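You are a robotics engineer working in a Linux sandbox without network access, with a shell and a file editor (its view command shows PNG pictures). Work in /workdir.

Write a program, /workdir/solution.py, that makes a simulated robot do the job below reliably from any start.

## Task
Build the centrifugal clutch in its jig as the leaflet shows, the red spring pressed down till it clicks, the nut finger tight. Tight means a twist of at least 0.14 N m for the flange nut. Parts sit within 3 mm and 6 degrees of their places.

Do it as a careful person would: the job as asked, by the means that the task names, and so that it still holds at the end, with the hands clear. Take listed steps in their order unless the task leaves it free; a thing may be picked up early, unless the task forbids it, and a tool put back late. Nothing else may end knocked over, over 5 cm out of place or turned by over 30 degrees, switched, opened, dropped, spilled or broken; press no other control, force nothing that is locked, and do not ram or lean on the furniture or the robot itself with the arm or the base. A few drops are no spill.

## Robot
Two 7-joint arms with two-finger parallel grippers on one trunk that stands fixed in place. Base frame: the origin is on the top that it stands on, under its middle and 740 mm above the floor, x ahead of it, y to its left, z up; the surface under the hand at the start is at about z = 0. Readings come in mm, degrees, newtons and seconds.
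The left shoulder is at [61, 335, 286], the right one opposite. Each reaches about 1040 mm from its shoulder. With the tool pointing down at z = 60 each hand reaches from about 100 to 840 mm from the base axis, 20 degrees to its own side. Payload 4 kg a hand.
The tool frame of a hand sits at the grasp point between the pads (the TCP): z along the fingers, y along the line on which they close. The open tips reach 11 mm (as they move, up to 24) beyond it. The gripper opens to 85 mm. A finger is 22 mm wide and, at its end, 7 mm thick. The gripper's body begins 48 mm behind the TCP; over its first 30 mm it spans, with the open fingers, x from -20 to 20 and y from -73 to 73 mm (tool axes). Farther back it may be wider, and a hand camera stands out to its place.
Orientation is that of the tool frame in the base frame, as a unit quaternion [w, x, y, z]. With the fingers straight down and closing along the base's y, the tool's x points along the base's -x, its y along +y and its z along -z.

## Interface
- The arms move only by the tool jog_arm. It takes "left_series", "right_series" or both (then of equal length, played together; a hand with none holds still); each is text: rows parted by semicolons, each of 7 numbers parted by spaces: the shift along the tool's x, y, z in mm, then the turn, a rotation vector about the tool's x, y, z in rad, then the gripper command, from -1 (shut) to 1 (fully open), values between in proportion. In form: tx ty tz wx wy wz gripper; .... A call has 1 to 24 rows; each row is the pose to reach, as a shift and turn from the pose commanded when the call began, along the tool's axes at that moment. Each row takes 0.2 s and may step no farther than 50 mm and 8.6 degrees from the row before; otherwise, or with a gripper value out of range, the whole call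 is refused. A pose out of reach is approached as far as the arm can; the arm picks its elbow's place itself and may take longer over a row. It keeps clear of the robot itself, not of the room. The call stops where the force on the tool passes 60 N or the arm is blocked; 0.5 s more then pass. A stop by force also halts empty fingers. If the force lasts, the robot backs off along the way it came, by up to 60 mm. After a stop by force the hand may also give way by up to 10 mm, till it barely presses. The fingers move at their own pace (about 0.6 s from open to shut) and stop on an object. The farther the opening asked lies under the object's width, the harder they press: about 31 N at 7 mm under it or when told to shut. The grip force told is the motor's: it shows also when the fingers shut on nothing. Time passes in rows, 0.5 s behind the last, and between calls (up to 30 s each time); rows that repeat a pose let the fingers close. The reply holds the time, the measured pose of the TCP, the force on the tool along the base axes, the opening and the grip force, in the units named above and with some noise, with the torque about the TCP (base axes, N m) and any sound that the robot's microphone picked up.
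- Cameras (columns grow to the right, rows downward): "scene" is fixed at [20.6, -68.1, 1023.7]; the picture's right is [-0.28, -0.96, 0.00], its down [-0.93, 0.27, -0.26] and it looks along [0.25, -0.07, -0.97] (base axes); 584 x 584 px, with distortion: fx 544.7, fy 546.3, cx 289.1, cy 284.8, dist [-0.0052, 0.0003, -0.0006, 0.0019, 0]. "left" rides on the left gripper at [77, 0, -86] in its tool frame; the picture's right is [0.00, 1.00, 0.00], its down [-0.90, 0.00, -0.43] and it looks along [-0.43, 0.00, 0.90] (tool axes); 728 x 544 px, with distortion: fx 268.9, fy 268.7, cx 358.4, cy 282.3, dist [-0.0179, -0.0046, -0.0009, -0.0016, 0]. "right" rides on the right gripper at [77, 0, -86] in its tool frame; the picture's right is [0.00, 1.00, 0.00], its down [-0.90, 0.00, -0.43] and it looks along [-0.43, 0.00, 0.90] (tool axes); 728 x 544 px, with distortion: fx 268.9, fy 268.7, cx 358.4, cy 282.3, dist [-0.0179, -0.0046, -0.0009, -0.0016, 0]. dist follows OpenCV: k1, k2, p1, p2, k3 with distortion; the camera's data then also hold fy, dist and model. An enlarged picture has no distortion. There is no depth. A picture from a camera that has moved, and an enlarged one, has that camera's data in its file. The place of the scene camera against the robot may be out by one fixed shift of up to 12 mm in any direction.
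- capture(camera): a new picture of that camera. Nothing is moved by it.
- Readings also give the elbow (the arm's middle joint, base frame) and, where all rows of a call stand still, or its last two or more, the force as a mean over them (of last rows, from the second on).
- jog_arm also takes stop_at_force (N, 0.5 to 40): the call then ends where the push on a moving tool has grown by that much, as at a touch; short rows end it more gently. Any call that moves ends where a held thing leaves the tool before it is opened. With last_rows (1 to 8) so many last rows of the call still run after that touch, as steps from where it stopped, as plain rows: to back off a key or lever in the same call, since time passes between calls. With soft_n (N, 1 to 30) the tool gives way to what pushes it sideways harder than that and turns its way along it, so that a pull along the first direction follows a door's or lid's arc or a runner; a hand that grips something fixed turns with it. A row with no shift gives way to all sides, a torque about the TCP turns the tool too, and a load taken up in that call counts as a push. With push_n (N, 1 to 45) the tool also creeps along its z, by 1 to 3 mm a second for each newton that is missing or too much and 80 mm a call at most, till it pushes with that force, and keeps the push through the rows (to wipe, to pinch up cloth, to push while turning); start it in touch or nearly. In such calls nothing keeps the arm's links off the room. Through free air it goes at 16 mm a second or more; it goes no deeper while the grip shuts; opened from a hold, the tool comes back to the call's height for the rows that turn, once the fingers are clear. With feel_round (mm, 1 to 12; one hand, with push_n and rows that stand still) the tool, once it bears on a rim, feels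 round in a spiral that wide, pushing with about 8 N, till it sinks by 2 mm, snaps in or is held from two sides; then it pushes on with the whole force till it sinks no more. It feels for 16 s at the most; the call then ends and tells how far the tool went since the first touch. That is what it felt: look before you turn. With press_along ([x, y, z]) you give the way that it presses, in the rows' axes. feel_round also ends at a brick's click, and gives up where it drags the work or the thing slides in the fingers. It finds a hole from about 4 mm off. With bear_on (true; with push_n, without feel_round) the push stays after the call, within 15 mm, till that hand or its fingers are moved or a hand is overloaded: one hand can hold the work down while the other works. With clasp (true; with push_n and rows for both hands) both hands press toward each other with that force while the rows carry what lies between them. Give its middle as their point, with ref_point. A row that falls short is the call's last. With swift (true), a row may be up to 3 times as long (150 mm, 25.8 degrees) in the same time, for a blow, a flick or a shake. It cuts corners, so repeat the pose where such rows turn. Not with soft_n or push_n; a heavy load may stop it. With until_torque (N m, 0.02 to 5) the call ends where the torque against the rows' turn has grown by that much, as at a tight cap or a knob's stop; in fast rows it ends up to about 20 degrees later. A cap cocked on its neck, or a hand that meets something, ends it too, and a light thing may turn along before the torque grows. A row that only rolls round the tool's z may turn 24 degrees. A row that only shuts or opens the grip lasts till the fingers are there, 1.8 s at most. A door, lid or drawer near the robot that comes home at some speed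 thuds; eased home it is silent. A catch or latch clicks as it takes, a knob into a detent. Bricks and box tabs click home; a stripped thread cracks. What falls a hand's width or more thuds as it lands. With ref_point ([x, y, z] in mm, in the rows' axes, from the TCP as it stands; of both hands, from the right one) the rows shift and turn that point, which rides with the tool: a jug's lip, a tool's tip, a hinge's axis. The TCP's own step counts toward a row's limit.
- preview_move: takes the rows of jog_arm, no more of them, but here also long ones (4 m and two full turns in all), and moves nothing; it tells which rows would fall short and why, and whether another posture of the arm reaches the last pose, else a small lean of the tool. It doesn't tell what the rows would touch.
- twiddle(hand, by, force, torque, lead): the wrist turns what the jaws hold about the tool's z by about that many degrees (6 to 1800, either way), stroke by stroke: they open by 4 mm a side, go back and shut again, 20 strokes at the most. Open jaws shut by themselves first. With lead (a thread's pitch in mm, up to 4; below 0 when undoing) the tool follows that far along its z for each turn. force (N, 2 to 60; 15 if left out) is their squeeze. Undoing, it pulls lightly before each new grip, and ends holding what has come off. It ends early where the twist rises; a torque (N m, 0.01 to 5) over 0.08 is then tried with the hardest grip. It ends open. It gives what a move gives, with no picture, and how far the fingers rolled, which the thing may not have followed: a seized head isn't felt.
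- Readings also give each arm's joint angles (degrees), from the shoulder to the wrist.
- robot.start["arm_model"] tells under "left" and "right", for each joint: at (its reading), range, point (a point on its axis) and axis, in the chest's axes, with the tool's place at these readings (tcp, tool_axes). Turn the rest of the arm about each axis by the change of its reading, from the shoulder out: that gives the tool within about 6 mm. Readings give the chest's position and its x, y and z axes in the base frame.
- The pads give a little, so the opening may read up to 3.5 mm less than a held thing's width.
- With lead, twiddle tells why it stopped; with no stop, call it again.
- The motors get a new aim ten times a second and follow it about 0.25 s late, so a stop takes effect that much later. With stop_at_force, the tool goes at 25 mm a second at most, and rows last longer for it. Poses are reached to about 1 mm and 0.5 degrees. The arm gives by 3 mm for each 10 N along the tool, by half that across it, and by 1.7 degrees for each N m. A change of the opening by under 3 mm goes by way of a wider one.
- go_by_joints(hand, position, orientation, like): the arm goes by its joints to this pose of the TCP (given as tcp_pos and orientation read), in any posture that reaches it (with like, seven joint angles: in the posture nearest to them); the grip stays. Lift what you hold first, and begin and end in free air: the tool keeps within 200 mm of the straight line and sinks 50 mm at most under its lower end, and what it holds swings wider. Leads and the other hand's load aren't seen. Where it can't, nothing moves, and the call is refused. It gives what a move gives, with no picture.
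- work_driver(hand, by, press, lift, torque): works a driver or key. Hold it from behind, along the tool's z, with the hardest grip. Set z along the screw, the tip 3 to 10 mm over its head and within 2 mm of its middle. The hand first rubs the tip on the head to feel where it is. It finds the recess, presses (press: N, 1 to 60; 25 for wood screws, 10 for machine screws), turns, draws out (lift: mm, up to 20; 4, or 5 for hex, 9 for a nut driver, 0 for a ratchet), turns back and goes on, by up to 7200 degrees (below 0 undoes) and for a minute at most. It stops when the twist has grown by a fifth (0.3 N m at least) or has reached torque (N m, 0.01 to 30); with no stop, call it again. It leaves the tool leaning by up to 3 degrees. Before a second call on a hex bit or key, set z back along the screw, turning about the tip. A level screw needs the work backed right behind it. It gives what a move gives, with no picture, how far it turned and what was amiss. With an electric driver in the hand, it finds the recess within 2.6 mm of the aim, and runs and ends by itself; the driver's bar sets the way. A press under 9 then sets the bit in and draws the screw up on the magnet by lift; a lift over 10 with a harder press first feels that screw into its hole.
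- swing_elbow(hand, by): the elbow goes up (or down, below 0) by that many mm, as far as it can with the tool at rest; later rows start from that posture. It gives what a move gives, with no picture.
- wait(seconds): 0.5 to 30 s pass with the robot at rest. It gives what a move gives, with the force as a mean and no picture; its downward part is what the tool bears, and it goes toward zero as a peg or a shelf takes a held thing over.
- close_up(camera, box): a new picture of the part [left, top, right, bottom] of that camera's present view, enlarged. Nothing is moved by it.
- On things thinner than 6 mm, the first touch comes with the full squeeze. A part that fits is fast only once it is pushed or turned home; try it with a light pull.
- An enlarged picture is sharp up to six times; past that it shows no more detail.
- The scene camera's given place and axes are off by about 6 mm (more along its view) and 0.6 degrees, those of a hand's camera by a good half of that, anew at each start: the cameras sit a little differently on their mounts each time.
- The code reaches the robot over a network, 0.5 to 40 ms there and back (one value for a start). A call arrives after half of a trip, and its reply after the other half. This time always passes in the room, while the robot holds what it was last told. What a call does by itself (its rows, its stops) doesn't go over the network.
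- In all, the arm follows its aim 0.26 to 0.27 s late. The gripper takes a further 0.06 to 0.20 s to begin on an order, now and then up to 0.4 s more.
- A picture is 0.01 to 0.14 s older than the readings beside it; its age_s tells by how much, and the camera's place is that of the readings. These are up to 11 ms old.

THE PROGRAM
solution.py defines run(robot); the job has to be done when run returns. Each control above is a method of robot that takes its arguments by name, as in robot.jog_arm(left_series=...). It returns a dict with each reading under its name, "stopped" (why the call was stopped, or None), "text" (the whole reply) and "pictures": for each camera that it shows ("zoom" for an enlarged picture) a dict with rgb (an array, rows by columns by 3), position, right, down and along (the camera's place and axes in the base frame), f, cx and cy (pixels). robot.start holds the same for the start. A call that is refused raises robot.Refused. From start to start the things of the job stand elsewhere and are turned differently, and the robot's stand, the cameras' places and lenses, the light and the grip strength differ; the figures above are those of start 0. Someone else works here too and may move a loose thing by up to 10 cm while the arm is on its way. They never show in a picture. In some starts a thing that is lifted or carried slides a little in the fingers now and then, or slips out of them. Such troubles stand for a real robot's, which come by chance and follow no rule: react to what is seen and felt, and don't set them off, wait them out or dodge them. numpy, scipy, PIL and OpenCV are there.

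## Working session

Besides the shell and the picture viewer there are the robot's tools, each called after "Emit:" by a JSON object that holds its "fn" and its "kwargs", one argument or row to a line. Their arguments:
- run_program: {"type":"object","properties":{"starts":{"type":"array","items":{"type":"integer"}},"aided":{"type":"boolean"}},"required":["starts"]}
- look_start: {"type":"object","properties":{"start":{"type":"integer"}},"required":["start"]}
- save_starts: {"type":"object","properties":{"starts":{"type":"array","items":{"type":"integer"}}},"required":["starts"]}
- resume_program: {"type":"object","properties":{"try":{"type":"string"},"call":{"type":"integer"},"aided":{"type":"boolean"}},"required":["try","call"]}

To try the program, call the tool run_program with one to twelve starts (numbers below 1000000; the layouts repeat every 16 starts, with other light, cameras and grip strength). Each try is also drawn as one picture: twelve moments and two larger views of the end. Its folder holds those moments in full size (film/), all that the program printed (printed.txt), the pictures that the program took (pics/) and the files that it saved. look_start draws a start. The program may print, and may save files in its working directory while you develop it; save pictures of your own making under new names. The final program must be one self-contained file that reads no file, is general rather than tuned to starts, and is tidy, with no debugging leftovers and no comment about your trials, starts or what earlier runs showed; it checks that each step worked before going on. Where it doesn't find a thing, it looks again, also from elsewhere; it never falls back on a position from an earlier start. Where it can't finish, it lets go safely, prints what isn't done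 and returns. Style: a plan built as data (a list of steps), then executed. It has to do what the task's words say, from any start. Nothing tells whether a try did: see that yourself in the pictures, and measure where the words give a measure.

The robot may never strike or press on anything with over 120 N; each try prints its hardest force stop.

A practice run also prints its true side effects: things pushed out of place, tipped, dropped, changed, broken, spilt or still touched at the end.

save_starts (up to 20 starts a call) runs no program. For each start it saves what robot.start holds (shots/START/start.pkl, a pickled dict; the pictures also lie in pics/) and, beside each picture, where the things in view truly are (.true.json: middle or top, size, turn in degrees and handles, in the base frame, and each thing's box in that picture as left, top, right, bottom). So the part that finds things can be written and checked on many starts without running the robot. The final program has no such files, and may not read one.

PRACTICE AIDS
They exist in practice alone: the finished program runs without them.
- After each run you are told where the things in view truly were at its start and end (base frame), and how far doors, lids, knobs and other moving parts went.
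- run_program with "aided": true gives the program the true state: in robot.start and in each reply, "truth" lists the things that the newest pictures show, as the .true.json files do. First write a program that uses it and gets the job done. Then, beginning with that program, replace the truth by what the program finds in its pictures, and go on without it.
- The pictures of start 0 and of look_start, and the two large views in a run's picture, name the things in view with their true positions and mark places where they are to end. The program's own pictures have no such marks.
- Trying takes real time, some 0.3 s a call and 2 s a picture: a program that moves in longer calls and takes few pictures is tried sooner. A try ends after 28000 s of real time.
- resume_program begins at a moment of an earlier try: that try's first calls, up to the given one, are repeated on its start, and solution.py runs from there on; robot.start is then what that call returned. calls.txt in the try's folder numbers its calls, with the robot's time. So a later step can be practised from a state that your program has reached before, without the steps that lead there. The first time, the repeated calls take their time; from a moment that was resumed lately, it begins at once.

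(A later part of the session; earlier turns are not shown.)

```bash
cd /workdir && cat dev/p1_geo.py dev/p3_parts.py dev/p6_arm.py
```

```text
"""Builds the centrifugal clutch in its jig. Lengths are in mm, angles in degrees, poses are 4 x 4 matrices."""
import functools
import itertools
import re
from dataclasses import dataclass

import cv2
import numpy as np
from scipy.optimize import least_squares
from scipy.spatial import cKDTree
from scipy.spatial.transform import Rotation

X, Y, Z = np.eye(3)


# ---------------------------------------------------------------- poses

def pose(position=(0, 0, 0), rotation=None):
    matrix = np.eye(4)
    matrix[:3, 3] = position
    if rotation is not None:
        matrix[:3, :3] = rotation
    return matrix


def shift(x=0.0, y=0.0, z=0.0):
    return pose((x, y, z))


def turn(axis, angle):
    return pose(rotation=Rotation.from_rotvec(unit(axis) * np.radians(angle)).as_matrix())


def twist(vector):
    """The pose for a shift (first three numbers) and a rotation vector in rad (last three)."""
    return pose(vector[:3], Rotation.from_rotvec(vector[3:]).as_matrix())


def untwist(matrix):
    return np.r_[matrix[:3, 3], Rotation.from_matrix(matrix[:3, :3]).as_rotvec()]


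def inverse(matrix):
    return pose(-matrix[:3, :3].T @ matrix[:3, 3], matrix[:3, :3].T)


def apply(matrix, points):
    return np.asarray(points, float) @ matrix[:3, :3].T + matrix[:3, 3]


def unit(vectors):
    vectors = np.asarray(vectors, float)
    return vectors / (np.linalg.norm(vectors, axis=-1, keepdims=True) + 1e-12)


def norm(vector):
    return float(np.linalg.norm(vector))


def angle_between(a, b):
    return float(np.degrees(np.arccos(np.clip(unit(a) @ unit(b), -1, 1))))


def wrap(angle, period=360.0):
    return (angle + period / 2) % period - period / 2


def heading(vector):
    return float(np.degrees(np.arctan2(vector[1], vector[0])))


def polar(radius, angle):
    return np.stack([radius * np.cos(np.radians(angle)), radius * np.sin(np.radians(angle))], -1)


def swing(a, b):
    """The smallest turn that takes direction a to direction b."""
    axis = np.cross(a, b)
    if norm(axis) < 1e-6:
        axis = np.cross(a, X if abs(unit(a)[0]) < 0.9 else Y)
    return turn(axis, angle_between(a, b))


def turned_in_place(matrix, rotation):
    return pose(matrix[:3, 3], rotation[:3, :3] @ matrix[:3, :3])


def levelled(matrix):
    return turned_in_place(matrix, swing(matrix[:3, 2], Z))


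def tilt_of(matrix):
    return angle_between(matrix[:3, 2], Z)


# ---------------------------------------------------------------- the kit

BOARD_SIZE, BOARD_TOP = np.array([640.0, 300.0]), 14.0
LEAFLET_WIDTH, LEAFLET_HEIGHT, LEAFLET_LEAN, WALL_BEHIND = 420.0, 265.0, 134.0, 212.0
PIN_CIRCLE, SHORT_PIN_ANGLE = 28.0, 62.0
PLATE_TOP, SHORT_PIN_TOP, HUB_TOP, TALL_PIN_TOP, SHOULDER, SHAFT_TOP = 39.2, 47.2, 55.2, 62.2, 82.5, 96.3
THREAD_PITCH, NUT_TORQUE = 1.25, 0.22
THIRDS = (0, 120, 240)


def sector(inner, outer, start, end):
    return np.vstack([arc(outer, start, end), arc(inner, end, start)])


def back_plate_shape():
    shape = Shape(1.2).cylinder(35.5, PLATE_TOP - 2.5, PLATE_TOP, bevel=0.4)
    shape.cylinder(11, PLATE_TOP, HUB_TOP, bevel=0.75).cylinder(6, HUB_TOP, SHOULDER, bevel=0.6)
    shape.cylinder(4.9, SHOULDER, SHAFT_TOP, bevel=0.7, foot=False)
    for angle in THIRDS:
        shape.cylinder(3, PLATE_TOP, TALL_PIN_TOP, at=polar(PIN_CIRCLE, angle), bevel=1.15)
        shape.cylinder(2.5, PLATE_TOP, SHORT_PIN_TOP, at=polar(PIN_CIRCLE, angle + SHORT_PIN_ANGLE), bevel=1.15)
    return shape.build()


def shoe_shape():
    holes = [arc(3.4, at=polar(27.9, 0)), arc(3.15, at=polar(27.8, 62.3))]
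    shape = Shape().prism(sector(12.9, 34, -14, 96.8), 0, 10.1, holes)
    return shape.prism(sector(34, 36.3, 14.4, 96.8), 0.2, 10.1).prism(sector(12.9, 16.9, -14, 96.8), 10.1, 16.1).build()


def cover_shape():
    outline = np.vstack([arc(6.7, angle - 60, angle + 60, polar(PIN_CIRCLE, angle)) for angle in THIRDS])
    return Shape().prism(outline, 0, 2.4, [arc(6.5), *(arc(3.6, at=polar(PIN_CIRCLE, a)) for a in THIRDS)]).build()


def drum_shape():
    holes = [arc(9), *(arc(4.2, at=polar(28, angle)) for angle in range(0, 360, 60))]
    teeth = np.vstack([polar(np.array([16.7, 20.4, 20.4, 16.7]), angle + np.array([-9, -2, 2, 9]))
                       for angle in range(15, 360, 30)])
    shape = Shape(1.5).cylinder(40.3, 0, 25, bore=37.3, drawn=False).cylinder(40.3, 0, 27.3, hollow=True)
    shape.prism(arc(39.5), 25, 28, holes, foot=False).cylinder(14.1, 28, 43.4, bore=9, foot=False)
    return shape.prism(teeth, 35.7, 39.3, [arc(14.1)]).build()


def nut_shape():
    shape = Shape(0.7).cylinder(11, 0, 1.5, bore=5.1)
    return shape.prism(polar(9.8, np.arange(0, 360, 60)), 1.5, 11.8, [arc(5.1)], bevel=0.6).build()


def ring_shape(radius, bore, height, bevel):
    return Shape(0.7).cylinder(radius, 0, height, bore=bore, bevel=bevel).build()


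@dataclass
class Pinch:
    """A way to hold a part: the point between the pads, the heading of the closing line, the width there,
    how far the tips reach past the point, and how far the pads sit to the side of it."""
    point: tuple
    heading: float
    width: float
    depth: float
    aside: float = 0.0
    for_fitting: bool = True


@dataclass(eq=False)
class Part:
    """A kind of part. `colour` is in colour logs against the board; `period` is the turn that leaves it the same
    (0: any); `two_faced`: it fits either way up; `rests`: the angles, about its hinge, at which it can lie;
    `leans`: the slants of the hand with which it can be fitted."""
    name: str
    shape: Shape
    colour: tuple
    period: float
    two_faced: bool
    pinches: list
    rests: tuple = (0,)
    leans: tuple = (0,)

    @property
    def height(self):
        return 2 * self.shape.middle[2]

    @property
    def thin(self):
        return self.height < 3

    @property
    def hinge(self):
        return np.r_[polar(1, self.pinches[0].heading), 0]

    @property
    def safe_tilt(self):
        """Let go at less than this tilt, it falls upright."""
        return heading((self.height, self.pinches[0].width)) - 20


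def all_round(step, start, *pinch, **options):
    return [Pinch(pinch[0], angle, *pinch[1:], **options) for angle in range(start, 360, step)]


BOARD = Shape(8, 2).prism(rectangle(-1, 1, -1, 1) * BOARD_SIZE / 2, 0, BOARD_TOP, foot=False).build()
BACK_PLATE = back_plate_shape()
STEEL, BLACKENED = (0.2, 0.13, 0.02), (-0.65, 0.14, 0.04)
RED, BRONZE, BRASS = (-0.45, 0.9, -0.04), (-0.8, 0.46, -0.39), (-0.25, 0.23, -0.5)
SHOE = Part("shoe", shoe_shape(), STEEL, 360, False,
            [Pinch((14.35, 13.9, 8), 130.2, 57.9, 3, -3), Pinch((14.35, 13.9, 8), 310.2, 57.9, 3, 3),
             *(Pinch((16.35, 14.4, 7), angle, 29, 4, for_fitting=False) for angle in (41.4, 221.4))], (0, 90, -90, 165))
SPRING = Part("spring", Shape().hoop(20.7, 5).build(), RED, 0, True, all_round(15, 0, (0, 0, 2.5), 46.4, 2, 3))
COVER = Part("cover", cover_shape(), BLACKENED, 120, True,
             [Pinch((*polar(7, a), 1.2), a + flip, 55, 5) for a in THIRDS for flip in (0, 180)])
SLANTS = (0, 12, -12)
SPACER = Part("spacer", ring_shape(12, 6.35, 7.9, 0.4), STEEL, 0, True,
              all_round(15, 0, (0, 0, 4), 24, 2.5), (0, 90), SLANTS)
BUSH = Part("bush", ring_shape(8.55, 6.25, 18, 0.6), BRONZE, 0, True,
            all_round(15, 0, (0, 0, 9), 17, 5), (0, 90), SLANTS)
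DRUM = Part("drum", drum_shape(), BLACKENED, 60, False,
            all_round(15, 0, (0, 0, 37.5), 38.5, 6) + all_round(15, 0, (0, 0, 16), 80.6, 8, for_fitting=False),
            (0, 90, 150, 180), SLANTS)
WASHER = Part("washer", ring_shape(13, 5.2, 2.4, 0.3), STEEL, 0, True,
              all_round(15, 0, (0, 0, 1.2), 26, 5), (0, 90), SLANTS)
NUT = Part("nut", nut_shape(), BRASS, 60, False,
           all_round(30, 0, (0, 0, 0.8), 22, 4, for_fitting=False) + all_round(60, 30, (0, 0, 7.5), 17, 4), (0, 102, 180))
PARTS = (SHOE, SPRING, COVER, SPACER, BUSH, DRUM, WASHER, NUT)


# ---------------------------------------------------------------- arms

DOWN = pose(rotation=np.diag([-1.0, 1.0, -1.0]))
OPEN = 85.0


def tool_pose(position, yaw, lean=(0, 0, 0)):
    """The tool pointing down, turned by yaw about the vertical and then leant by a rotation vector."""
    return pose(position) @ twist(np.r_[0, 0, 0, np.radians(lean)]) @ turn(Z, yaw) @ DOWN


def yaw_and_lean(tool):
    lean = swing(-Z, tool[:3, 2])
    return heading(-(inverse(lean) @ tool)[:3, 0]), np.degrees(untwist(lean)[3:])


def tip_depth(opening):
    """How far the finger tips reach beyond the TCP; they move on an arc."""
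    return 24.3 - 57.15 + np.sqrt(57.15 ** 2 - (opening / 2 - 5.5) ** 2)


@functools.lru_cache(maxsize=8)
def hand_shape(opening):
    """What of the fingers may stand between the hand's camera and a part."""
    shape, tip = Shape(), tip_depth(opening)
    for side in (-1, 1):
        for half_width, thickness, back, front in ((11.5, 8.5, 24, -0.5), (14, 20, 40, 24), (20, 31, 60, 40)):
            across = sorted(side * (opening / 2 + np.array([-1, thickness])))
            shape.prism(rectangle(-half_width, half_width, *across), tip - back, tip - front, drawn=False)
    return shape.prism(rectangle(-38, 38, -45, 45), -70, -55, drawn=False).build()


@functools.lru_cache(maxsize=64)
def hand_points(opening):
    """Points on the hand and wrist in the tool's frame, each with the room that it needs around it."""
    tip, inner, rows = tip_depth(opening), opening / 2, []
    for back, half_width, thickness, room in ((0, 11, 7, 0.3), (6, 11, 7, 0.3), (14, 11, 8, 0.5), (25, 13, 13, 1.5),
                                              (38, 19, 22, 3), (52, 20, 31, 4)):
        rows += [(x, side * (inner + y), tip - back, room) for side in (-1, 1)
                 for x in np.linspace(-half_width, half_width, 5) for y in (0, thickness / 2, thickness)]
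    rows += [(x, y, -56, 10) for x in (-14, 0, 14) for y in np.linspace(-54, 54, 8)]
    rows += [(0, y, -80, 25) for y in (-45, 45)] + [(x, 0, -80, 25) for x in (-20, 0, 20)]
    rows += [(x, y, z, 9) for x, z in ((58, -90), (80, -80), (99, -72), (108, -98)) for y in (-22, 0, 22)]
    rows += [(50, y, -160, 35) for y in (-25, 25)] + [(0, 0, -z, 54) for z in range(115, 320, 40)]
    return np.array(rows, float)


def zyz(rotation):
    return np.degrees([np.arctan2(rotation[1, 2], rotation[0, 2]), np.arccos(np.clip(rotation[2, 2], -1, 1)),
                       np.arctan2(rotation[2, 1], -rotation[2, 0])])


class Trouble(Exception):
    """Something didn't go as it should, but may be tried again."""


class Lost(Exception):
    """The job can't be finished."""


class Link:
    """The robot with its newest readings. `latched`: the last catch to be heard snapped in, and didn't pop out."""

    def __init__(self, robot):
        self.robot, self.Refused = robot, robot.Refused
        self.readings = dict(robot.start)
        self.latched = False

    def call(self, name, **arguments):
        reply = getattr(self.robot, name)(**arguments)
        self.readings.update(reply)
        for sound in re.findall("snap|click|pop", " ".join(re.findall("heard.*", reply["text"]))):
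            self.latched = sound != "pop"
        return reply


class Arm:
    def __init__(self, link, name):
        self.link, self.name = link, name
        model = link.readings["arm_model"][name]
        joints = np.array(model["point"]) + link.readings["chest position"]
        self.sense = -np.sign(model["axis"][0][2])
        self.ranges = np.array(model["range"])
        self.shoulder = np.r_[joints[0, :2], joints[1, 2]]
        self.upper, self.fore = norm(joints[3] - joints[1]), norm(joints[5] - joints[3])
        self.hand = norm(np.array(model["tcp"]) - model["point"][5])
        self.lens = link.readings["pictures"][name]
        self.told_mount = inverse(self.pose) @ View(self.lens).pose
        self.lever = self.told_mount[:3, :3].T @ self.told_mount[:3, 3]
        self.correction = np.eye(4)
        self.home = self.pose
        self.grip = OPEN

    def reading(self, key):
        return self.link.readings[f"{self.name}_{key}"]

    @property
    def pose(self):
        w, x, y, z = self.reading("orientation")
        return pose(self.reading("tcp_pos"), Rotation.from_quat([x, y, z, w]).as_matrix())

    @property
    def opening(self):
        return self.reading("grip_width")

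    @property
    def away(self):
        return norm(np.subtract(self.reading("tcp_pos"), self.home[:3, 3])) > 15

    @property
    def mount(self):
        return self.told_mount @ self.correction

    def wrist(self, tool):
        return tool[:3, 3] - self.hand * tool[:3, 2]

    def posture(self, tool):
        """Joint angles and the elbow's place for this tool pose with the elbow on top; None out of reach."""
        span = self.wrist(tool) - self.shoulder
        length = norm(span)
        if not abs(self.upper - self.fore) < length < self.upper + self.fore:
            return None
        along = span / length
        hinge = unit(np.cross(Z, along))
        ahead = (self.upper ** 2 - self.fore ** 2 + length ** 2) / (2 * length)
        upper = ahead * along + np.sqrt(self.upper ** 2 - ahead ** 2) * np.cross(along, hinge)
        fore = unit(span - upper)
        bend = angle_between(upper, fore)
        forearm = np.c_[np.cross(hinge, fore), hinge, fore]
        roll, nod, spin = zyz(forearm.T @ tool[:3, :3] @ np.diag([-1.0, -1.0, 1.0]))
        if abs(roll) > 110:
            roll, nod, spin = wrap(roll + 180), -nod, wrap(spin + 180)
        pitch = angle_between(Z, fore) * np.sign(fore @ np.cross(hinge, Z)) - bend
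        angles = np.array([-self.sense * heading(span), wrap(pitch), 0, bend, self.sense * roll, nod, self.sense * spin])
        return angles, self.shoulder + upper

    def slack(self, tool):
        """How many degrees the joint nearest to its end has to spare, less what it should keep."""
        found = self.posture(tool)
        if found is None:
            return -90.0
        spare = np.minimum(found[0] - self.ranges[:, 0], self.ranges[:, 1] - found[0])
        keep = [10, 10, 0, 3 if found[0][3] > 90 else 16, 10, 5, 20]
        return float((spare - keep).min())

    def balls(self, tool):
        """Balls, as rows of middle and radius, that enclose the forearm and the hand with the tool at this pose."""
        found = self.posture(tool)
        chain = [found[1] if found else self.reading("elbow"), self.wrist(tool), apply(tool, (0, 0, -110))]
        links = np.vstack([np.linspace(a, b, 7) for a, b in zip(chain, chain[1:])])
        hand = apply(tool, [(0, -35, -50), (0, 35, -50), (0, -35, -5), (0, 35, -5), (80, 0, -90)])
        return np.r_[np.c_[links, np.full(len(links), 62)], np.c_[hand, np.full(len(hand), 48)]]

    def sweep(self, start, goal):
        """Poses from start to goal on which the wrist goes round the shoulder and the roll stays in its range."""
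        ends = []
        for tool in (start, goal):
            span = self.wrist(tool) - self.shoulder
            yaw, lean = yaw_and_lean(tool)
            roll = (yaw - heading(span)) % 360
            found = self.posture(tool)
            if found:
                roll += 360 * round((180 - self.sense * (found[0][6] + found[0][4]) - roll) / 360)
            ends.append(np.r_[norm(span[:2]), heading(span), tool[2, 3], roll, lean])
        count = int(max(norm(goal[:3, 3] - start[:3, 3]) / 30, abs(ends[1][3] - ends[0][3]) / 7,
                        norm(ends[1][4:] - ends[0][4:]) / 5)) + 1
        path = []
        for radius, bearing, height, roll, *lean in np.linspace(*ends, count + 1)[1:]:
            tool = tool_pose((0, 0, height), bearing + roll, lean)
            tool[:2, 3] = self.shoulder[:2] + polar(radius, bearing) + self.hand * tool[:2, 2]
            path.append(tool)
        return path

    def aimed(self, point, roll, tilt, distance, above=0.0):
        """The tool pose at which the camera has a point `above` degrees over the middle of its picture.
        Roll counts from the bearing of the point; at a tilt of 25 the camera looks straight down."""
        tool = turn(Z, heading(point - self.shoulder) + roll) @ turn(Y, tilt) @ DOWN
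        return pose(point - apply(tool @ self.mount @ turn(X, above), distance * Z)) @ tool

    def series(self, rows):
        command = 2 * self.grip / OPEN - 1
        return {f"{self.name}_series": ";".join(" ".join(f"{v:.5f}" for v in [*row, command]) for row in rows)}

    def jog(self, rows, **options):
        return self.link.call("jog_arm", **self.series(rows), **options)

    def follow(self, path, pace=45.0, rest=0, **options):
        """Moves through poses by at most `pace` mm a row; gives why the arm was stopped, if it was."""
        path = list(path)
        while path:
            back, rows, last = inverse(self.pose), [], np.zeros(6)
            while path and len(rows) < 24 - rest:
                row = untwist(back @ path[0])
                if norm(row[3:]) > 2.6 and rows:
                    break
                count = int(max(norm(row[:3] - last[:3]) / pace, np.degrees(norm(row[3:] - last[3:])) / 8.3)) + 1
                last = last + (row - last) / count
                rows.append(last)
                if count == 1:
                    path.pop(0)
            reply = self.jog(rows + [last] * (0 if path else rest), **options)
            if reply["stopped"]:
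                return reply["stopped"]
        return None

    def go_exactly(self, tool):
        """Moves straight to a pose, and takes out what is left of the way without chasing the arm's own scatter."""
        stopped = self.follow([tool], pace=12, rest=1)
        for _ in range(4):
            miss = untwist(inverse(self.pose) @ tool)
            if stopped or (norm(miss[:3]) < 0.65 and np.degrees(norm(miss[3:])) < 0.5):
                break
            stopped = self.jog([0.65 * miss] * 2)["stopped"]
        if stopped:
            raise Trouble(f"the {self.name} arm was stopped: {stopped}")

    def feel_way(self, move, force, pace=2.2):
        """Shifts the tool slowly by a vector in the base frame; tells whether it touched something on the way."""
        move = self.pose[:3, :3].T @ move
        count = min(24, int(norm(move) / pace) + 1)
        reply = self.jog([np.r_[move * k / count, 0, 0, 0] for k in range(1, count + 1)], stop_at_force=force)
        return bool(reply["stopped"])

    def feel_round(self, width):
        """Presses straight down on what the tool touches, and feels in a spiral for a way in."""
        return self.jog([np.zeros(6)] * 2, push_n=8, press_along=(-self.pose[2, :3]).tolist(), feel_round=width)

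    def set_grip(self, opening):
        self.grip = float(np.clip(opening, 0, OPEN))
        self.jog([np.zeros(6)] * 2)

    def can_follow(self, path):
        back, rows = inverse(self.pose), [np.zeros(6)]
        for tool in path:
            row = untwist(back @ tool)
            long_way = np.r_[row[:3], row[3:] - 2 * np.pi * unit(row[3:])]
            rows.append(min(row, long_way, key=lambda option: norm(option[3:] - rows[-1][3:])))
        return "every row is in reach" in self.link.call("preview_move", **self.series(rows[1:]))["text"]

    def raise_elbow(self):
        """Brings the elbow back on top if it has drifted."""
        found = self.posture(self.pose)
        if found and norm(found[1] - self.reading("elbow")) > 90:
            self.link.call("swing_elbow", hand=self.name, by=found[1][2] - self.reading("elbow")[2])

    def photo(self, point, half):
        """An enlarged picture that reaches `half` mm to each side of a point."""
        local = apply(inverse(self.pose @ self.mount), point)
        flat = local[:2] / max(local[2], 1.0)
        flat *= 1 + self.lens["dist"][0] * min(flat @ flat, 3.0)
        size = np.array(self.lens["rgb"].shape[1::-1])
        reach = np.minimum(self.lens["f"] * half / max(local[2], 1.0) * size / size[1], size / 2)
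        middle = np.clip(flat * self.lens["f"] + (self.lens["cx"], self.lens["cy"]), reach, size - reach)
        box = [int(v) for v in np.r_[middle - reach, middle + reach]]
        picture = self.link.call("close_up", camera=self.name, box=box)["pictures"]["zoom"]
        view = View(picture)
        view.told[:3, 3] = self.reading("tcp_pos") + view.told[:3, :3] @ self.lever
        view.pose = view.told @ self.correction
        view.tool = view.told @ inverse(self.told_mount)
        view.screens = [(hand_shape(round(self.opening)), view.tool)]
        return view
```

```bash
cd /workdir && cat dev/p7_room.py dev/p8_job.py dev/p90_things.py
```

```text
# ---------------------------------------------------------------- the room, and ways through it

REAR = -45.0  # No camera shows what is behind the trunk, so the arms stay ahead of this.
# How the jig counts: with a margin all round; as it is, with what is built in it; by back plate and pins alone.
ROUGH, FULL, BARE = "rough", "full", "bare"


def box_distance(points, low, high):
    beyond = np.maximum(low - points, points - high)
    return np.linalg.norm(np.maximum(beyond, 0), axis=-1) + np.minimum(beyond.max(-1), 0)


def post_distance(points, posts):
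    """Distance to the nearest of upright cylinders, given as rows of x, y, radius and top."""
    side = np.linalg.norm(points[:, None, :2] - posts[:, :2], axis=2) - posts[:, 2]
    above = points[:, None, 2] - posts[:, 3]
    return (np.hypot(np.maximum(side, 0), np.maximum(above, 0)) + np.minimum(np.maximum(side, above), 0)).min(1)


class Room:
    """What the arms must keep clear of. The board's frame lies on the table, its y toward the leaflet."""

    def __init__(self, arms):
        self.arms = arms
        self.board = None
        self.leaflet = None
        self.jig = None
        self.things, self.built = [], []
        self.marks = np.zeros((0, 2))

    def other(self, arm):
        return next(other for other in self.arms if other is not arm)

    def floor(self, point):
        inside = (np.abs(apply(inverse(self.board), point)[..., :2]) < BOARD_SIZE / 2).all(-1)
        return np.where(inside, BOARD_TOP, 0.0)

    def over_jig(self, point):
        return norm(point[:2] - self.jig[:2, 3]) < 48

    def ground_distance(self, points):
        half = BOARD_SIZE / 2
        local = apply(inverse(self.board), points)
        return np.minimum(points[:, 2], box_distance(local, np.r_[-half, -50], np.r_[half, BOARD_TOP]))

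    def leaflet_distance(self, points):
        """Distance to the leaflet, or to the wall that may stand right behind it."""
        if self.leaflet is None:
            frame, half_width = self.board @ shift(y=BOARD_SIZE[1] / 2 + 25), np.inf
        else:
            frame, half_width = self.leaflet, LEAFLET_WIDTH / 2 + 5
        along, behind, z = apply(inverse(frame), points).T
        face = unit([-LEAFLET_HEIGHT, LEAFLET_LEAN]) @ [behind, z]
        sheet = np.maximum.reduce([np.abs(along) - half_width, face, z - LEAFLET_HEIGHT])
        return np.minimum(sheet - np.minimum(z / 15, 4), WALL_BEHIND - behind)

    def posts(self, jig=ROUGH):
        """The robot's trunk and the jig as upright cylinders."""
        posts = [(0, 0, 55, 1200), *((*arm.shoulder[:2], 50, arm.shoulder[2] + 50) for arm in self.arms)]
        if self.jig is not None:
            base = pose(self.jig[:3, 3], self.board[:3, :3])
            if jig == ROUGH:
                bulk = [(x, y, 15, 14) for x in (-33, 33) for y in (-12, 12, -25, 25)]
                bulk += [(0, 0, 42, TALL_PIN_TOP + 8), (0, 0, 22, SHOULDER), (0, 0, 12, SHAFT_TOP + 4)]
            else:
                base, bulk = self.jig, [(*polar(PIN_CIRCLE, angle), 3, TALL_PIN_TOP) for angle in THIRDS]
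                bulk += [(0, 0, 36, PLATE_TOP)] + [(0, 0, 11, HUB_TOP), (0, 0, 6, SHAFT_TOP)] * (jig == FULL)
            posts += [(*apply(base, (x, y, 0))[:2], radius, base[2, 3] + top) for x, y, radius, top in bulk]
        return np.array(posts, float)

    def bulk_distance(self, points, but=(), jig=ROUGH):
        """Distance to whatever stands on the table."""
        distance = np.minimum(self.leaflet_distance(points), post_distance(points, self.posts(jig)))
        for thing in self.things + self.built * (jig == FULL):
            if thing.solid and thing not in but:
                distance = np.minimum(distance, thing.distance(points))
        return distance

    def clearance(self, arm, tool, opening, load=None, but=(), jig=ROUGH):
        """The least room to spare round the arm, and round the points of its load, with the tool at this pose."""
        hand = hand_points(round(opening))
        points, needs = [apply(tool, hand[:, :3])], [hand[:, 3]]
        found = arm.posture(tool)
        if found:
            points.append(np.linspace(arm.wrist(tool), found[1], 5)[1:])
            needs.append(np.linspace(54, 60, 4))
        if load is not None:
            points.append(apply(tool, load))
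            needs.append(np.full(len(load), 6.0))
        points, needs = np.vstack(points), np.concatenate(needs)
        other = self.other(arm)
        balls = other.balls(other.pose if arm.away and other.away else other.home)
        distances = [self.ground_distance(points), self.bulk_distance(points, but, jig), points[:, 0] - REAR,
                     (np.linalg.norm(points[:, None] - balls[:, :3], axis=2) - balls[:, 3]).min(1)]
        return float((np.min(distances, 0) - needs).min())

    def in_sight(self, eye, point, but=(), jig=ROUGH):
        line = point + np.arange(15, norm(eye - point), 8)[:, None] * unit(eye - point)
        return self.bulk_distance(line, but, jig).min() > (4 if jig == ROUGH else -5)

    def raised(self, arm, tool, height):
        """The tool lifted to a height, and brought in or out as far as the arm needs for that."""
        if tool[2, 3] >= height:
            return tool
        outward = np.r_[unit(arm.wrist(tool)[:2] - arm.shoulder[:2]), 0]
        options = [pose(step * outward + (height - tool[2, 3]) * Z) @ tool for step in (0, -20, 20, -50, 50, -90, 90)]
        return max(options, key=lambda top: min(arm.slack(top) + 2, self.clearance(arm, top, arm.grip) - 8, 0))

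    def routes(self, arm, goal, load=None, but=()):
        """Clear ways from where the tool is to the goal: the roomy ones first, and of them the lowest."""
        start, heights = arm.pose, (100, 150, 190, 250, 330)
        ups, downs = ({z: self.raised(arm, end, z) for z in heights} for end in (start, goal))
        ways = [[]] if norm(start[:2, 3] - goal[:2, 3]) < 60 else []
        ways += [[ups[a], downs[b]] for a, b in sorted(itertools.product(heights, heights), key=sum)]
        for low, high, aside in itertools.product((100, 190), (190, 300), (0, 25, -25)):
            bearing = heading(self.board[:3, 3] - arm.shoulder) + aside
            hub = tool_pose((*arm.shoulder[:2] + polar(420, bearing), high), bearing + 180)
            ways.append([ups[low], hub, downs[190]])
        start_room, goal_room = (self.clearance(arm, tool, arm.grip, load, but) - 1 for tool in (start, goal))

        def clear(tool, room, slack):
            from_start, to_goal = (max(norm(tool[:2, 3] - end[:2, 3]) - 20, 0) / 10 for end in (start, goal))
            room = min(room, start_room + from_start, max(goal_room, -1) + to_goal)
            return arm.slack(tool) >= slack and self.clearance(arm, tool, arm.grip, load, but) >= room

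        tried = set()
        for (room, slack), stops in itertools.product(((6, -3), (0, -8)), ways):
            stops = [start, *stops, goal]
            path = [tool for a, b in zip(stops, stops[1:]) if norm(a - b) > 1e-6 for tool in arm.sweep(a, b)]
            mark = np.array(path).tobytes()
            if mark not in tried and all(clear(tool, room, min(slack, arm.slack(start) - 1)) for tool in path):
                tried.add(mark)
                yield path or [goal]

    def travel(self, arm, goal, load=None, but=(), then=()):
        """Sends the other arm home, and then drives this one to the goal."""
        other = self.other(arm)
        if other.away and not self.drive(other, other.home):
            if not (arm.away and self.drive(arm, arm.home, load) and self.drive(other, other.home)):
                raise Trouble(f"the {other.name} arm can't get out of the way")
        return self.drive(arm, goal, load, but, then)

    def drive(self, arm, goal, load=None, but=(), then=()):
        """Takes the tool to the goal if there is a clear way from which the poses `then` can be reached too."""
        for path in itertools.islice(self.routes(arm, goal, load, but), 4):
            marks = [path[k] for k in np.unique(np.linspace(0, len(path) - 1, 18).astype(int))]
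            if arm.can_follow([*marks, *then]):
                stopped = arm.follow(path, rest=2)
                if stopped:
                    raise Trouble(f"the {arm.name} arm was stopped on its way: {stopped}")
                arm.raise_elbow()
                return True
        return False


# ---------------------------------------------------------------- getting to know the place

class Bench:
    """The robot at its bench: it knows where things are, and looks again when in doubt."""

    def __init__(self, robot):
        self.link = Link(robot)
        self.arms = [Arm(self.link, "left"), Arm(self.link, "right")]
        self.room = Room(self.arms)

    def first_look(self):
        """Finds the board roughly, and parks the arms."""
        pictures = self.link.readings["pictures"]
        views = [View(pictures["scene"])]
        for arm in self.arms:
            views.append(View(pictures[arm.name]))
            views[-1].tool = arm.pose
        self.room.board = find_board(views)
        for yaw in (0, 90, 180) if self.room.board is None else ():
            for arm in self.arms:
                tool = tool_pose((*arm.shoulder[:2] + polar(380, -15 * arm.sense), 380), yaw * arm.sense)
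                arm.follow(arm.sweep(arm.pose, tool), rest=1)
                views.append(arm.photo(apply(arm.pose, 400 * Z), 1000))
            views.append(View(self.link.call("capture", camera="scene")["pictures"]["scene"]))
            self.room.board = find_board(views)
            if self.room.board is not None:
                break
        if self.room.board is None:
            raise Trouble("the board is nowhere to be seen")
        for arm in self.arms:
            self.park(arm)

    def park(self, arm):
        """Chooses a resting place high up to the arm's own side, and goes there with the elbow on top."""
        for bearing in arm.sense * np.array([25, 10, 0, -10, -20]):
            home = tool_pose((*arm.shoulder[:2] + polar(300, bearing), 345), bearing + 90 * arm.sense)
            if self.room.clearance(arm, home, OPEN) > 5:
                break
        arm.home = home
        x, y, z, w = Rotation.from_matrix(home[:3, :3]).as_quat()
        try:
            self.link.call("go_by_joints", hand=arm.name, position=home[:3, 3].tolist(), orientation=[w, x, y, z],
                           like=arm.posture(home)[0].tolist())
        except self.link.Refused:
            arm.follow(arm.sweep(arm.pose, home))
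            arm.raise_elbow()

    def arms_for(self, point):
        """The arms, the one better placed for this point first."""
        return sorted(self.arms, key=lambda arm: abs(norm(point[:2] - arm.shoulder[:2]) - 330) - 90 * arm.away)

    def look(self, arm, point, half, unlike=None, **sight):
        """A picture that reaches `half` mm round a point, from above or from another side than the view `unlike`;
        None if the arm finds no place for it."""
        above, nearest = (17, 370) if half > 100 else (4, 175 + half / 2)
        arm.grip, options = OPEN, []
        for roll, tilt, more in itertools.product(range(40, 321, 20), (0, -12, -25, -35, 22), (0, 55, 120, 220)):
            tool = arm.aimed(point, roll, 25 - above + tilt, nearest + more, above)
            eye = apply(tool, arm.mount[:3, 3])
            if unlike is None or angle_between(eye - point, unlike.eye - point) > 23:
                turning = np.degrees(norm(untwist(inverse(arm.pose) @ tool)[3:]))
                options.append((more + 0.3 * turning + 2 * abs(tilt + (25 if unlike else 0)), eye, tool))
        usable = (tool for _, eye, tool in sorted(options, key=lambda option: option[0])
                  if arm.slack(tool) > 0 and (half > 100 or self.room.in_sight(eye, point, **sight))
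                  and self.room.clearance(arm, tool, arm.grip) > 5)
        for tool in itertools.islice(usable, 12):
            if self.room.travel(arm, tool):
                return arm.photo(point, half)
        return None

    def two_views(self, point, half, **sight):
        """Pictures of a point from two sides, or none."""
        views = []
        for arm in self.arms_for(point):
            while view := self.look(arm, point, half, views[0] if views else None, **sight):
                views.append(view)
                if len(views) == 2:
                    return views
        return []

    def overview(self, point, half=190):
        views = (self.look(arm, point, half) for arm in self.arms_for(point))
        return next(filter(None, views), None)

    def board_tiles(self):
        tiles = apply(self.room.board, [(x, y, 0) for x, y in ((-240, -90), (-240, 90), (0, 90), (0, -90), (240, -90), (240, 90))])
        return tiles if tiles[0][1] < tiles[-1][1] else tiles[::-1]

    def table_tiles(self):
        tiles = [(-330, 280), (-450, 60), (-430, -200), (-220, -280), (0, -280), (220, -280), (430, -200), (450, 60), (330, 280)]
        return np.maximum(apply(self.room.board, np.c_[tiles, np.zeros(len(tiles))]), (180, -np.inf, 0))

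    def learn_place(self):
        """Measures the board, the jig and the leaflet, and calibrates both hand cameras. Gives views of it all."""
        room = self.room
        self.first_look()
        for across in (0, 80, -80):
            view = self.overview(apply(room.board, (0, across, 0)), 1000)
            if view:
                room.board = fit(BOARD, room.board, [view], (12, 8, 5, 3), shifts=(30, 30, 0), turns=(0, 0, 5))
                room.jig = find_back_plate(view, room.board)
            if room.jig is not None:
                break
        else:
            raise Trouble("the back plate is not to be seen in the jig")
        for arm in self.arms_for(room.jig[:3, 3]):
            self.calibrate(arm)
        views = list(filter(None, map(self.overview, self.board_tiles())))
        room.board = fit(BOARD, room.board, views, (4, 3, 2, 1.4, 1), shifts=(30, 30, 0), turns=(0, 0, 5))
        room.leaflet = find_leaflet(views, room.board)
        return views

    def calibrate(self, arm):
        """Looks at the back plate from several sides to learn how the camera sits on the hand."""
        room, views, places = self.room, [], []
        looks = [(70, 15, 290), (140, 0, 190), (215, 22, 200), (290, 0, 190), (250, 0, 270), (180, 0, 270), (100, 0, 230)]
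        if arm.sense < 0:
            looks = [(360 - roll, tilt, distance) for roll, tilt, distance in looks]
        for roll, tilt, distance in looks:
            middle = apply(room.jig, BACK_PLATE.middle)
            tool = arm.aimed(middle, roll, tilt, distance)
            if len(views) == 4 or arm.slack(tool) < 0 or not room.travel(arm, tool):
                continue
            view = arm.photo(middle, 60)
            guesses = [room.jig @ turn(Z, yaw) for yaw in ([0] if views else np.arange(-60, 60, 4))]
            place = slide_to_edges(BACK_PLATE, guesses, [view], 18)[0][1]
            place = fit(BACK_PLATE, place, [view], COARSE + FINE, turns=(1, 1, 5))
            if agreement(BACK_PLATE, place, [view]) > 0.5:
                room.jig = levelled(pose((*place[:2, 3], BOARD_TOP), place[:3, :3]))
                views.append(view)
                places.append(levelled(place))
        if len(views) < 3:
            raise Trouble(f"the {arm.name} camera doesn't get a good view of the back plate")
        arm.correction, room.jig = calibrate(views, places)


# ---------------------------------------------------------------- loose things

class Thing:
    """Something loose: the part that it seems to be, how it lies, and how much it is like each kind of part."""

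    def __init__(self, part, where, likeness=None, views=()):
        self.part, self.where, self.views = part, where, views
        self.likeness = likeness or {part: 1.0}
        self.solid = self.likeness[part] * part.shape.radius ** 0.5 > 1.45
        self.middle = apply(where, part.shape.middle)
        points = apply(where, np.vstack([part.shape.points, part.shape.inner_points()]))
        points = points[np.argsort(-points[:, 2])]
        tops = points[np.unique(np.round(points[:, :2] / 3.5), axis=0, return_index=True)[1]]
        self.posts = np.c_[tops[:, :2], np.full(len(tops), 2.0), tops[:, 2]]
        self.radius = np.linalg.norm(tops[:, :2] - self.middle[:2], axis=1).max() + 2

    def hope(self, part):
        """How likely it is to be such a part."""
        return self.likeness.get(part, 0) ** 2 / self.likeness[self.part]

    def distance(self, points):
        distance = post_distance(points, np.array([[*self.middle[:2], self.radius, self.posts[:, 3].max()]]))
        near = distance < 12
        distance[near] = post_distance(points[near], self.posts)
        return distance


def resting(part, rotation, point, floor):
    """The part turned that way, with its middle over the point and its lowest corner on the floor."""
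    middle = apply(rotation, part.shape.middle)
    return shift(*(point[:2] - middle[:2]), floor - apply(rotation, part.shape.corners)[:, 2].min()) @ rotation


def rest_turns(part, rests, coarseness=2.6):
    """The ways in which a part may be turned when it lies on a level floor."""
    step = np.clip(np.degrees(coarseness / part.shape.radius), 4, 12)
    for rest in rests:
        period = part.period if rest % 180 == 0 else 360
        for yaw in np.linspace(0, period, max(1, int(period / step)), endpoint=False):
            yield turn(Z, yaw) @ turn(part.hinge, rest)


def face_up(part, where):
    if part.two_faced and where[2, 2] < 0:
        return where @ shift(z=part.height) @ turn(X, 180)
    return where


def distinct(scored, count, angle=20):
    """The best few of the scored poses that are turned differently from each other."""
    chosen = []
    for _, where in scored:
        if len(chosen) < count and all(np.degrees(norm(untwist(inverse(c) @ where)[3:])) > angle for c in chosen):
            chosen.append(where)
    return chosen


def usual_colour(logs, region, stride=5, reach=8):
    """The median of the colour logs of a region round each cell."""
    sparse = np.where(region[..., None], logs, np.nan)[::stride, ::stride]
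    padded = np.pad(sparse, ((reach, reach), (reach, reach), (0, 0)), constant_values=np.nan)
    windows = np.lib.stride_tricks.sliding_window_view(padded, (2 * reach + 1,) * 2, (0, 1))[::2, ::2]
    ranked = np.sort(windows.reshape(*windows.shape[:3], -1), -1)
    median = np.take_along_axis(ranked, np.isfinite(ranked).sum(-1, keepdims=True) // 2, -1)[..., 0]
    return cv2.resize(median.astype(np.float32), logs.shape[1::-1], interpolation=cv2.INTER_NEAREST)


def colour_likeness(part, colour):
    return np.exp(-0.5 * (((colour - part.colour) / (0.6, 0.16, 0.22)) ** 2).sum(-1))


class Overview:
    """What a picture from high up shows lying on the board and on the table round it."""
    CELL = 1.5

    def __init__(self, view, room):
        self.view, self.room = view, room
        middle = apply(inverse(room.board), view.at_height(view.size / 2, 0))[:2]
        self.low = middle - 330
        grid, logs, seen = plan_view(view, room.board, self.low, middle + 330, self.CELL, BOARD_TOP)
        self.cells = apply(room.board, np.dstack([grid, np.full(seen.shape, BOARD_TOP)]))
        coarse = self.cells[::2, ::2].reshape(-1, 3)
        hidden = coarse[:, 0] < 30
        for height in (0, 14, 30, 50, 75, 100, 150, 200, 260):
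            points = coarse + (view.eye - coarse) * (height - BOARD_TOP) / (view.eye[2] - BOARD_TOP)
            hidden |= post_distance(points, room.posts()) < (25 if height > 120 else 1)
            hidden |= room.leaflet_distance(points) < 3
        hidden = hidden.reshape(self.cells[::2, ::2].shape[:2]).repeat(2, 0).repeat(2, 1)
        self.seen = seen & ~hidden[:seen.shape[0], :seen.shape[1]]
        on_board = (np.abs(grid) < BOARD_SIZE / 2).all(-1)
        usual = np.where(on_board[..., None], usual_colour(logs, on_board & self.seen), usual_colour(logs, ~on_board & self.seen))
        bright, red, blue = np.moveaxis(np.nan_to_num(logs - usual), -1, 0)
        self.odd = opened(closed(opened(self.seen & ((np.hypot(red, blue) > 0.075) | (bright > 0.3)), 2), 3), 3)
        relief = cv2.GaussianBlur(logs[..., 0], (0, 0), 1) - cv2.GaussianBlur(logs[..., 0], (0, 0), 4)
        self.marks = self.cells[on_board & self.seen & (self.odd | (np.abs(relief) > 0.05))][::5, :2]
        tone = board_colour(view, room.board)
        self.colours = None if tone is None else logs - tone

    def shows(self, thing):
        """Whether the picture has the thing's place and what is round it."""
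        rim = thing.middle + np.c_[arc(0.7 * thing.radius), np.zeros(60)]
        rim = self.view.at_height(self.view.project(rim), BOARD_TOP)
        cells = np.round((apply(inverse(self.room.board), rim)[:, :2] - self.low) / self.CELL).astype(int)
        return self.seen[tuple(np.clip(cells, 0, len(self.seen) - 1).T)].mean() > 0.9

    def silhouette(self, part, where):
        middle = self.view.at_height(self.view.project(apply(where, part.shape.middle)), BOARD_TOP)
        near = np.linalg.norm(self.cells - middle, axis=2) < 1.3 * part.shape.radius
        eye, cells = apply(inverse(where), self.view.eye), apply(inverse(where), self.cells[near])
        near[near] = part.shape.hides(cells + 40 * unit(cells - eye), eye)
        return near

    def hue_suits(self, part, where):
        covered = self.silhouette(part, where)
        return self.colours is None or colour_likeness(part, np.median(self.colours[covered], 0)) > 0.25

    def compare(self, part, patch):
        """How much a patch is like the part, with the pose that suits best and the cells that it covers."""
        middle, radius = cv2.minEnclosingCircle(self.cells[patch][:, :2].astype(np.float32))
        hued = 1.0 if self.colours is None else (colour_likeness(part, self.colours[patch]) > 0.15).mean()
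        if radius < 0.45 * part.shape.radius or hued < 0.08:
            return 0.0, None, None
        floor = self.room.floor(np.r_[middle, 0])
        point = self.view.at_height(self.view.project(np.r_[middle, BOARD_TOP]), floor + part.height / 2)
        guesses = [resting(part, rotation, point, floor) for rotation in rest_turns(part, part.rests, 4)]
        reach = np.clip(radius - 0.6 * part.shape.radius, 8, 45)
        best = (0.0, None, None)
        for where in distinct(slide_to_edges(part.shape, guesses, [self.view], reach, 1.0), 2):
            where = fit(part.shape, where, [self.view], (2.0, 1.4, 1.0, 0.7), shifts=(10, 10, 1), turns=(10, 10, 20))
            covered = self.silhouette(part, where)
            shared = covered & patch
            if shared.sum() > 20:
                score = agreement(part.shape, where, [self.view], 0.6) * shared.sum() / (covered & self.seen).sum()
                score *= (shared.sum() / patch.sum()) ** 0.4
                if self.colours is not None:
                    score *= 0.2 + 0.8 * colour_likeness(part, np.median(self.colours[shared], 0))
                best = max(best, (1.5 * score, where, covered), key=lambda found: found[0])
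        return best

    def things(self, parts):
        things, todo = [], patches(self.odd, 45)
        while todo and len(things) < 25:
            patch = todo.pop(0)
            found = {}
            for part in sorted(parts, key=lambda part: -part.shape.radius):
                if not any(found[kind][0] > 0.4 and kind.shape.radius > 2 * part.shape.radius for kind in found):
                    found[part] = self.compare(part, patch)
            part = max(found, key=lambda part: found[part][0])
            score, where, covered = found[part]
            if score > 0.04:
                things.append(Thing(part, where, {kind: found[kind][0] for kind in found if found[kind][0] > 0.04}))
                todo += patches(opened(patch & (cv2.dilate(covered.astype(np.uint8), disc(7)) == 0), 3), 60)
        return things


def likely_places(part, point, views, reach, count):
    """The places at which all views best suggest the part's middle, with their scores. They lie within reach of
    the point, and up to 15 mm over or under it."""
    shape = part.shape
    guesses = [pose(point - apply(rotation, shape.middle)) @ rotation for rotation in rest_turns(part, part.rests, 4)]
    grid = point + np.mgrid[-reach:reach:1.5, -reach:reach:1.5, -15:15:1.5].T.reshape(20, -1, 3)
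    total = np.zeros(grid.shape[:2])
    for view in views:
        edges = EdgeMap(view, point, 1.3 * shape.radius + reach + 22, 1.0)
        scores = np.max([edges.scores(shape, where, reach + 10) for where in guesses], 0)
        total += view.sample(scores, (view.project(grid) - view.project(point)) * edges.factor + len(scores) // 2)
    for _ in range(count):
        place = grid.reshape(-1, 3)[total.argmax()]
        yield total.max(), place
        total[np.linalg.norm(grid - place, axis=2) < 14] = 0


def recognise(part, point, floor, views, reach=14):
    """How well the part suits the pictures near a point, and at which pose."""
    shape, best = part.shape, (0.0, None)

    def refine(scored, count):
        fitted = [fit(shape, where, views, (1.4, 1.0, 0.7, 0.5, 0.35)) for where in distinct(scored, count)]
        return max([best, *((agreement(shape, where, views), where) for where in fitted)], key=lambda pair: pair[0])

    guesses = [resting(part, rotation, point, floor) for rotation in rest_turns(part, part.rests)]
    level = slide_to_edges(shape, guesses, views, reach)
    best = refine(level, 3)
    if level and best[0] < 0.66:
        leans = [turn(np.r_[polar(1, way), 0], lean) for way in range(0, 360, 45) for lean in (14, 28)]
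        guesses = [resting(part, lean @ turn(Z, yaw) @ pose(rotation=where[:3, :3]), point, floor)
                   for where in distinct(level, 3) for lean in leans for yaw in ((-6, 0, 6) if part.period else (0,))]
        best = refine(slide_to_edges(shape, guesses, views, reach), 4)
    if best[1] is None:
        return best
    if tilt_of(best[1]) > 45:
        lying, middle = pose(rotation=best[1][:3, :3]), apply(best[1], shape.middle)
        mirrors = [resting(part, turn(Z, yaw) @ lying @ turn(part.hinge, flip), middle + (*aside, 0), floor)
                   for yaw in (0, 180) for flip in (0, 180) for aside in np.outer((-6, 0, 6), lying[:2, 2])]
        for where in mirrors:
            best = refine([(0, fit(shape, where, views, COARSE, shifts=(5, 5, 0.5), turns=(2, 2, 5)))], 1)
    where = fit(shape, best[1], views)
    return agreement(shape, where, views), face_up(part, where)


def trued(part, where, views):
    """A part that lies nearly level is taken to lie quite level."""
    if tilt_of(where) > 3.5:
        return where
    middle = shift(*apply(where, part.shape.middle))
    return fit(part.shape, middle @ swing(where[:3, 2], Z) @ inverse(middle) @ where, views, FINE[2:], turns=(0, 0, 10))


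# ---------------------------------------------------------------- ways to hold a part

@dataclass
class Grip:
    """`tool` is the tool's pose in the part's frame when the fingers have closed."""
    pinch: Pinch
    tool: np.ndarray
    cost: float


def grip_of(pinch, lean=0.0, aside=0.0, shallower=0.0):
    tool = pose(pinch.point) @ turn(Z, pinch.heading - 90) @ DOWN @ turn(Y, lean)
    return tool @ shift(x=pinch.aside + aside, z=pinch.depth - shallower - tip_depth(pinch.width))


def fitting_grips(part):
    shallower = (0, 1.8, 3.4) if part.thin else (0, 0.6, 1.2, 1.8)
    return [Grip(pinch, grip_of(pinch, lean, shallower=less), 12 * less + 7 * abs(lean))
            for pinch in part.pinches if pinch.for_fitting for lean in part.leans for less in shallower]


def other_grips(part, where):
    """Grips from any side that come from above and touch the part with the pads alone."""
    grips, shallower = [], (0, 1.8, 3.4) if part.thin else (0, 1.2, -2)
    for pinch, lean in itertools.product(part.pinches, range(-180, 180, 10)):
        slant = angle_between((where @ grip_of(pinch, lean))[:3, 2], -Z)
        for aside, less in itertools.product((0, -4, 4, -7, 7), shallower) if slant < 62 else ():
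            tool = grip_of(pinch, lean, aside - pinch.aside, less)
            if not part.shape.contains(apply(tool, hand_points(round(pinch.width + 3))[:, :3])).any():
                grips.append(Grip(pinch, tool, 0.3 * slant + 2 * abs(aside) + 4 * abs(less) + 20 * (not pinch.for_fitting)))
    return grips
```

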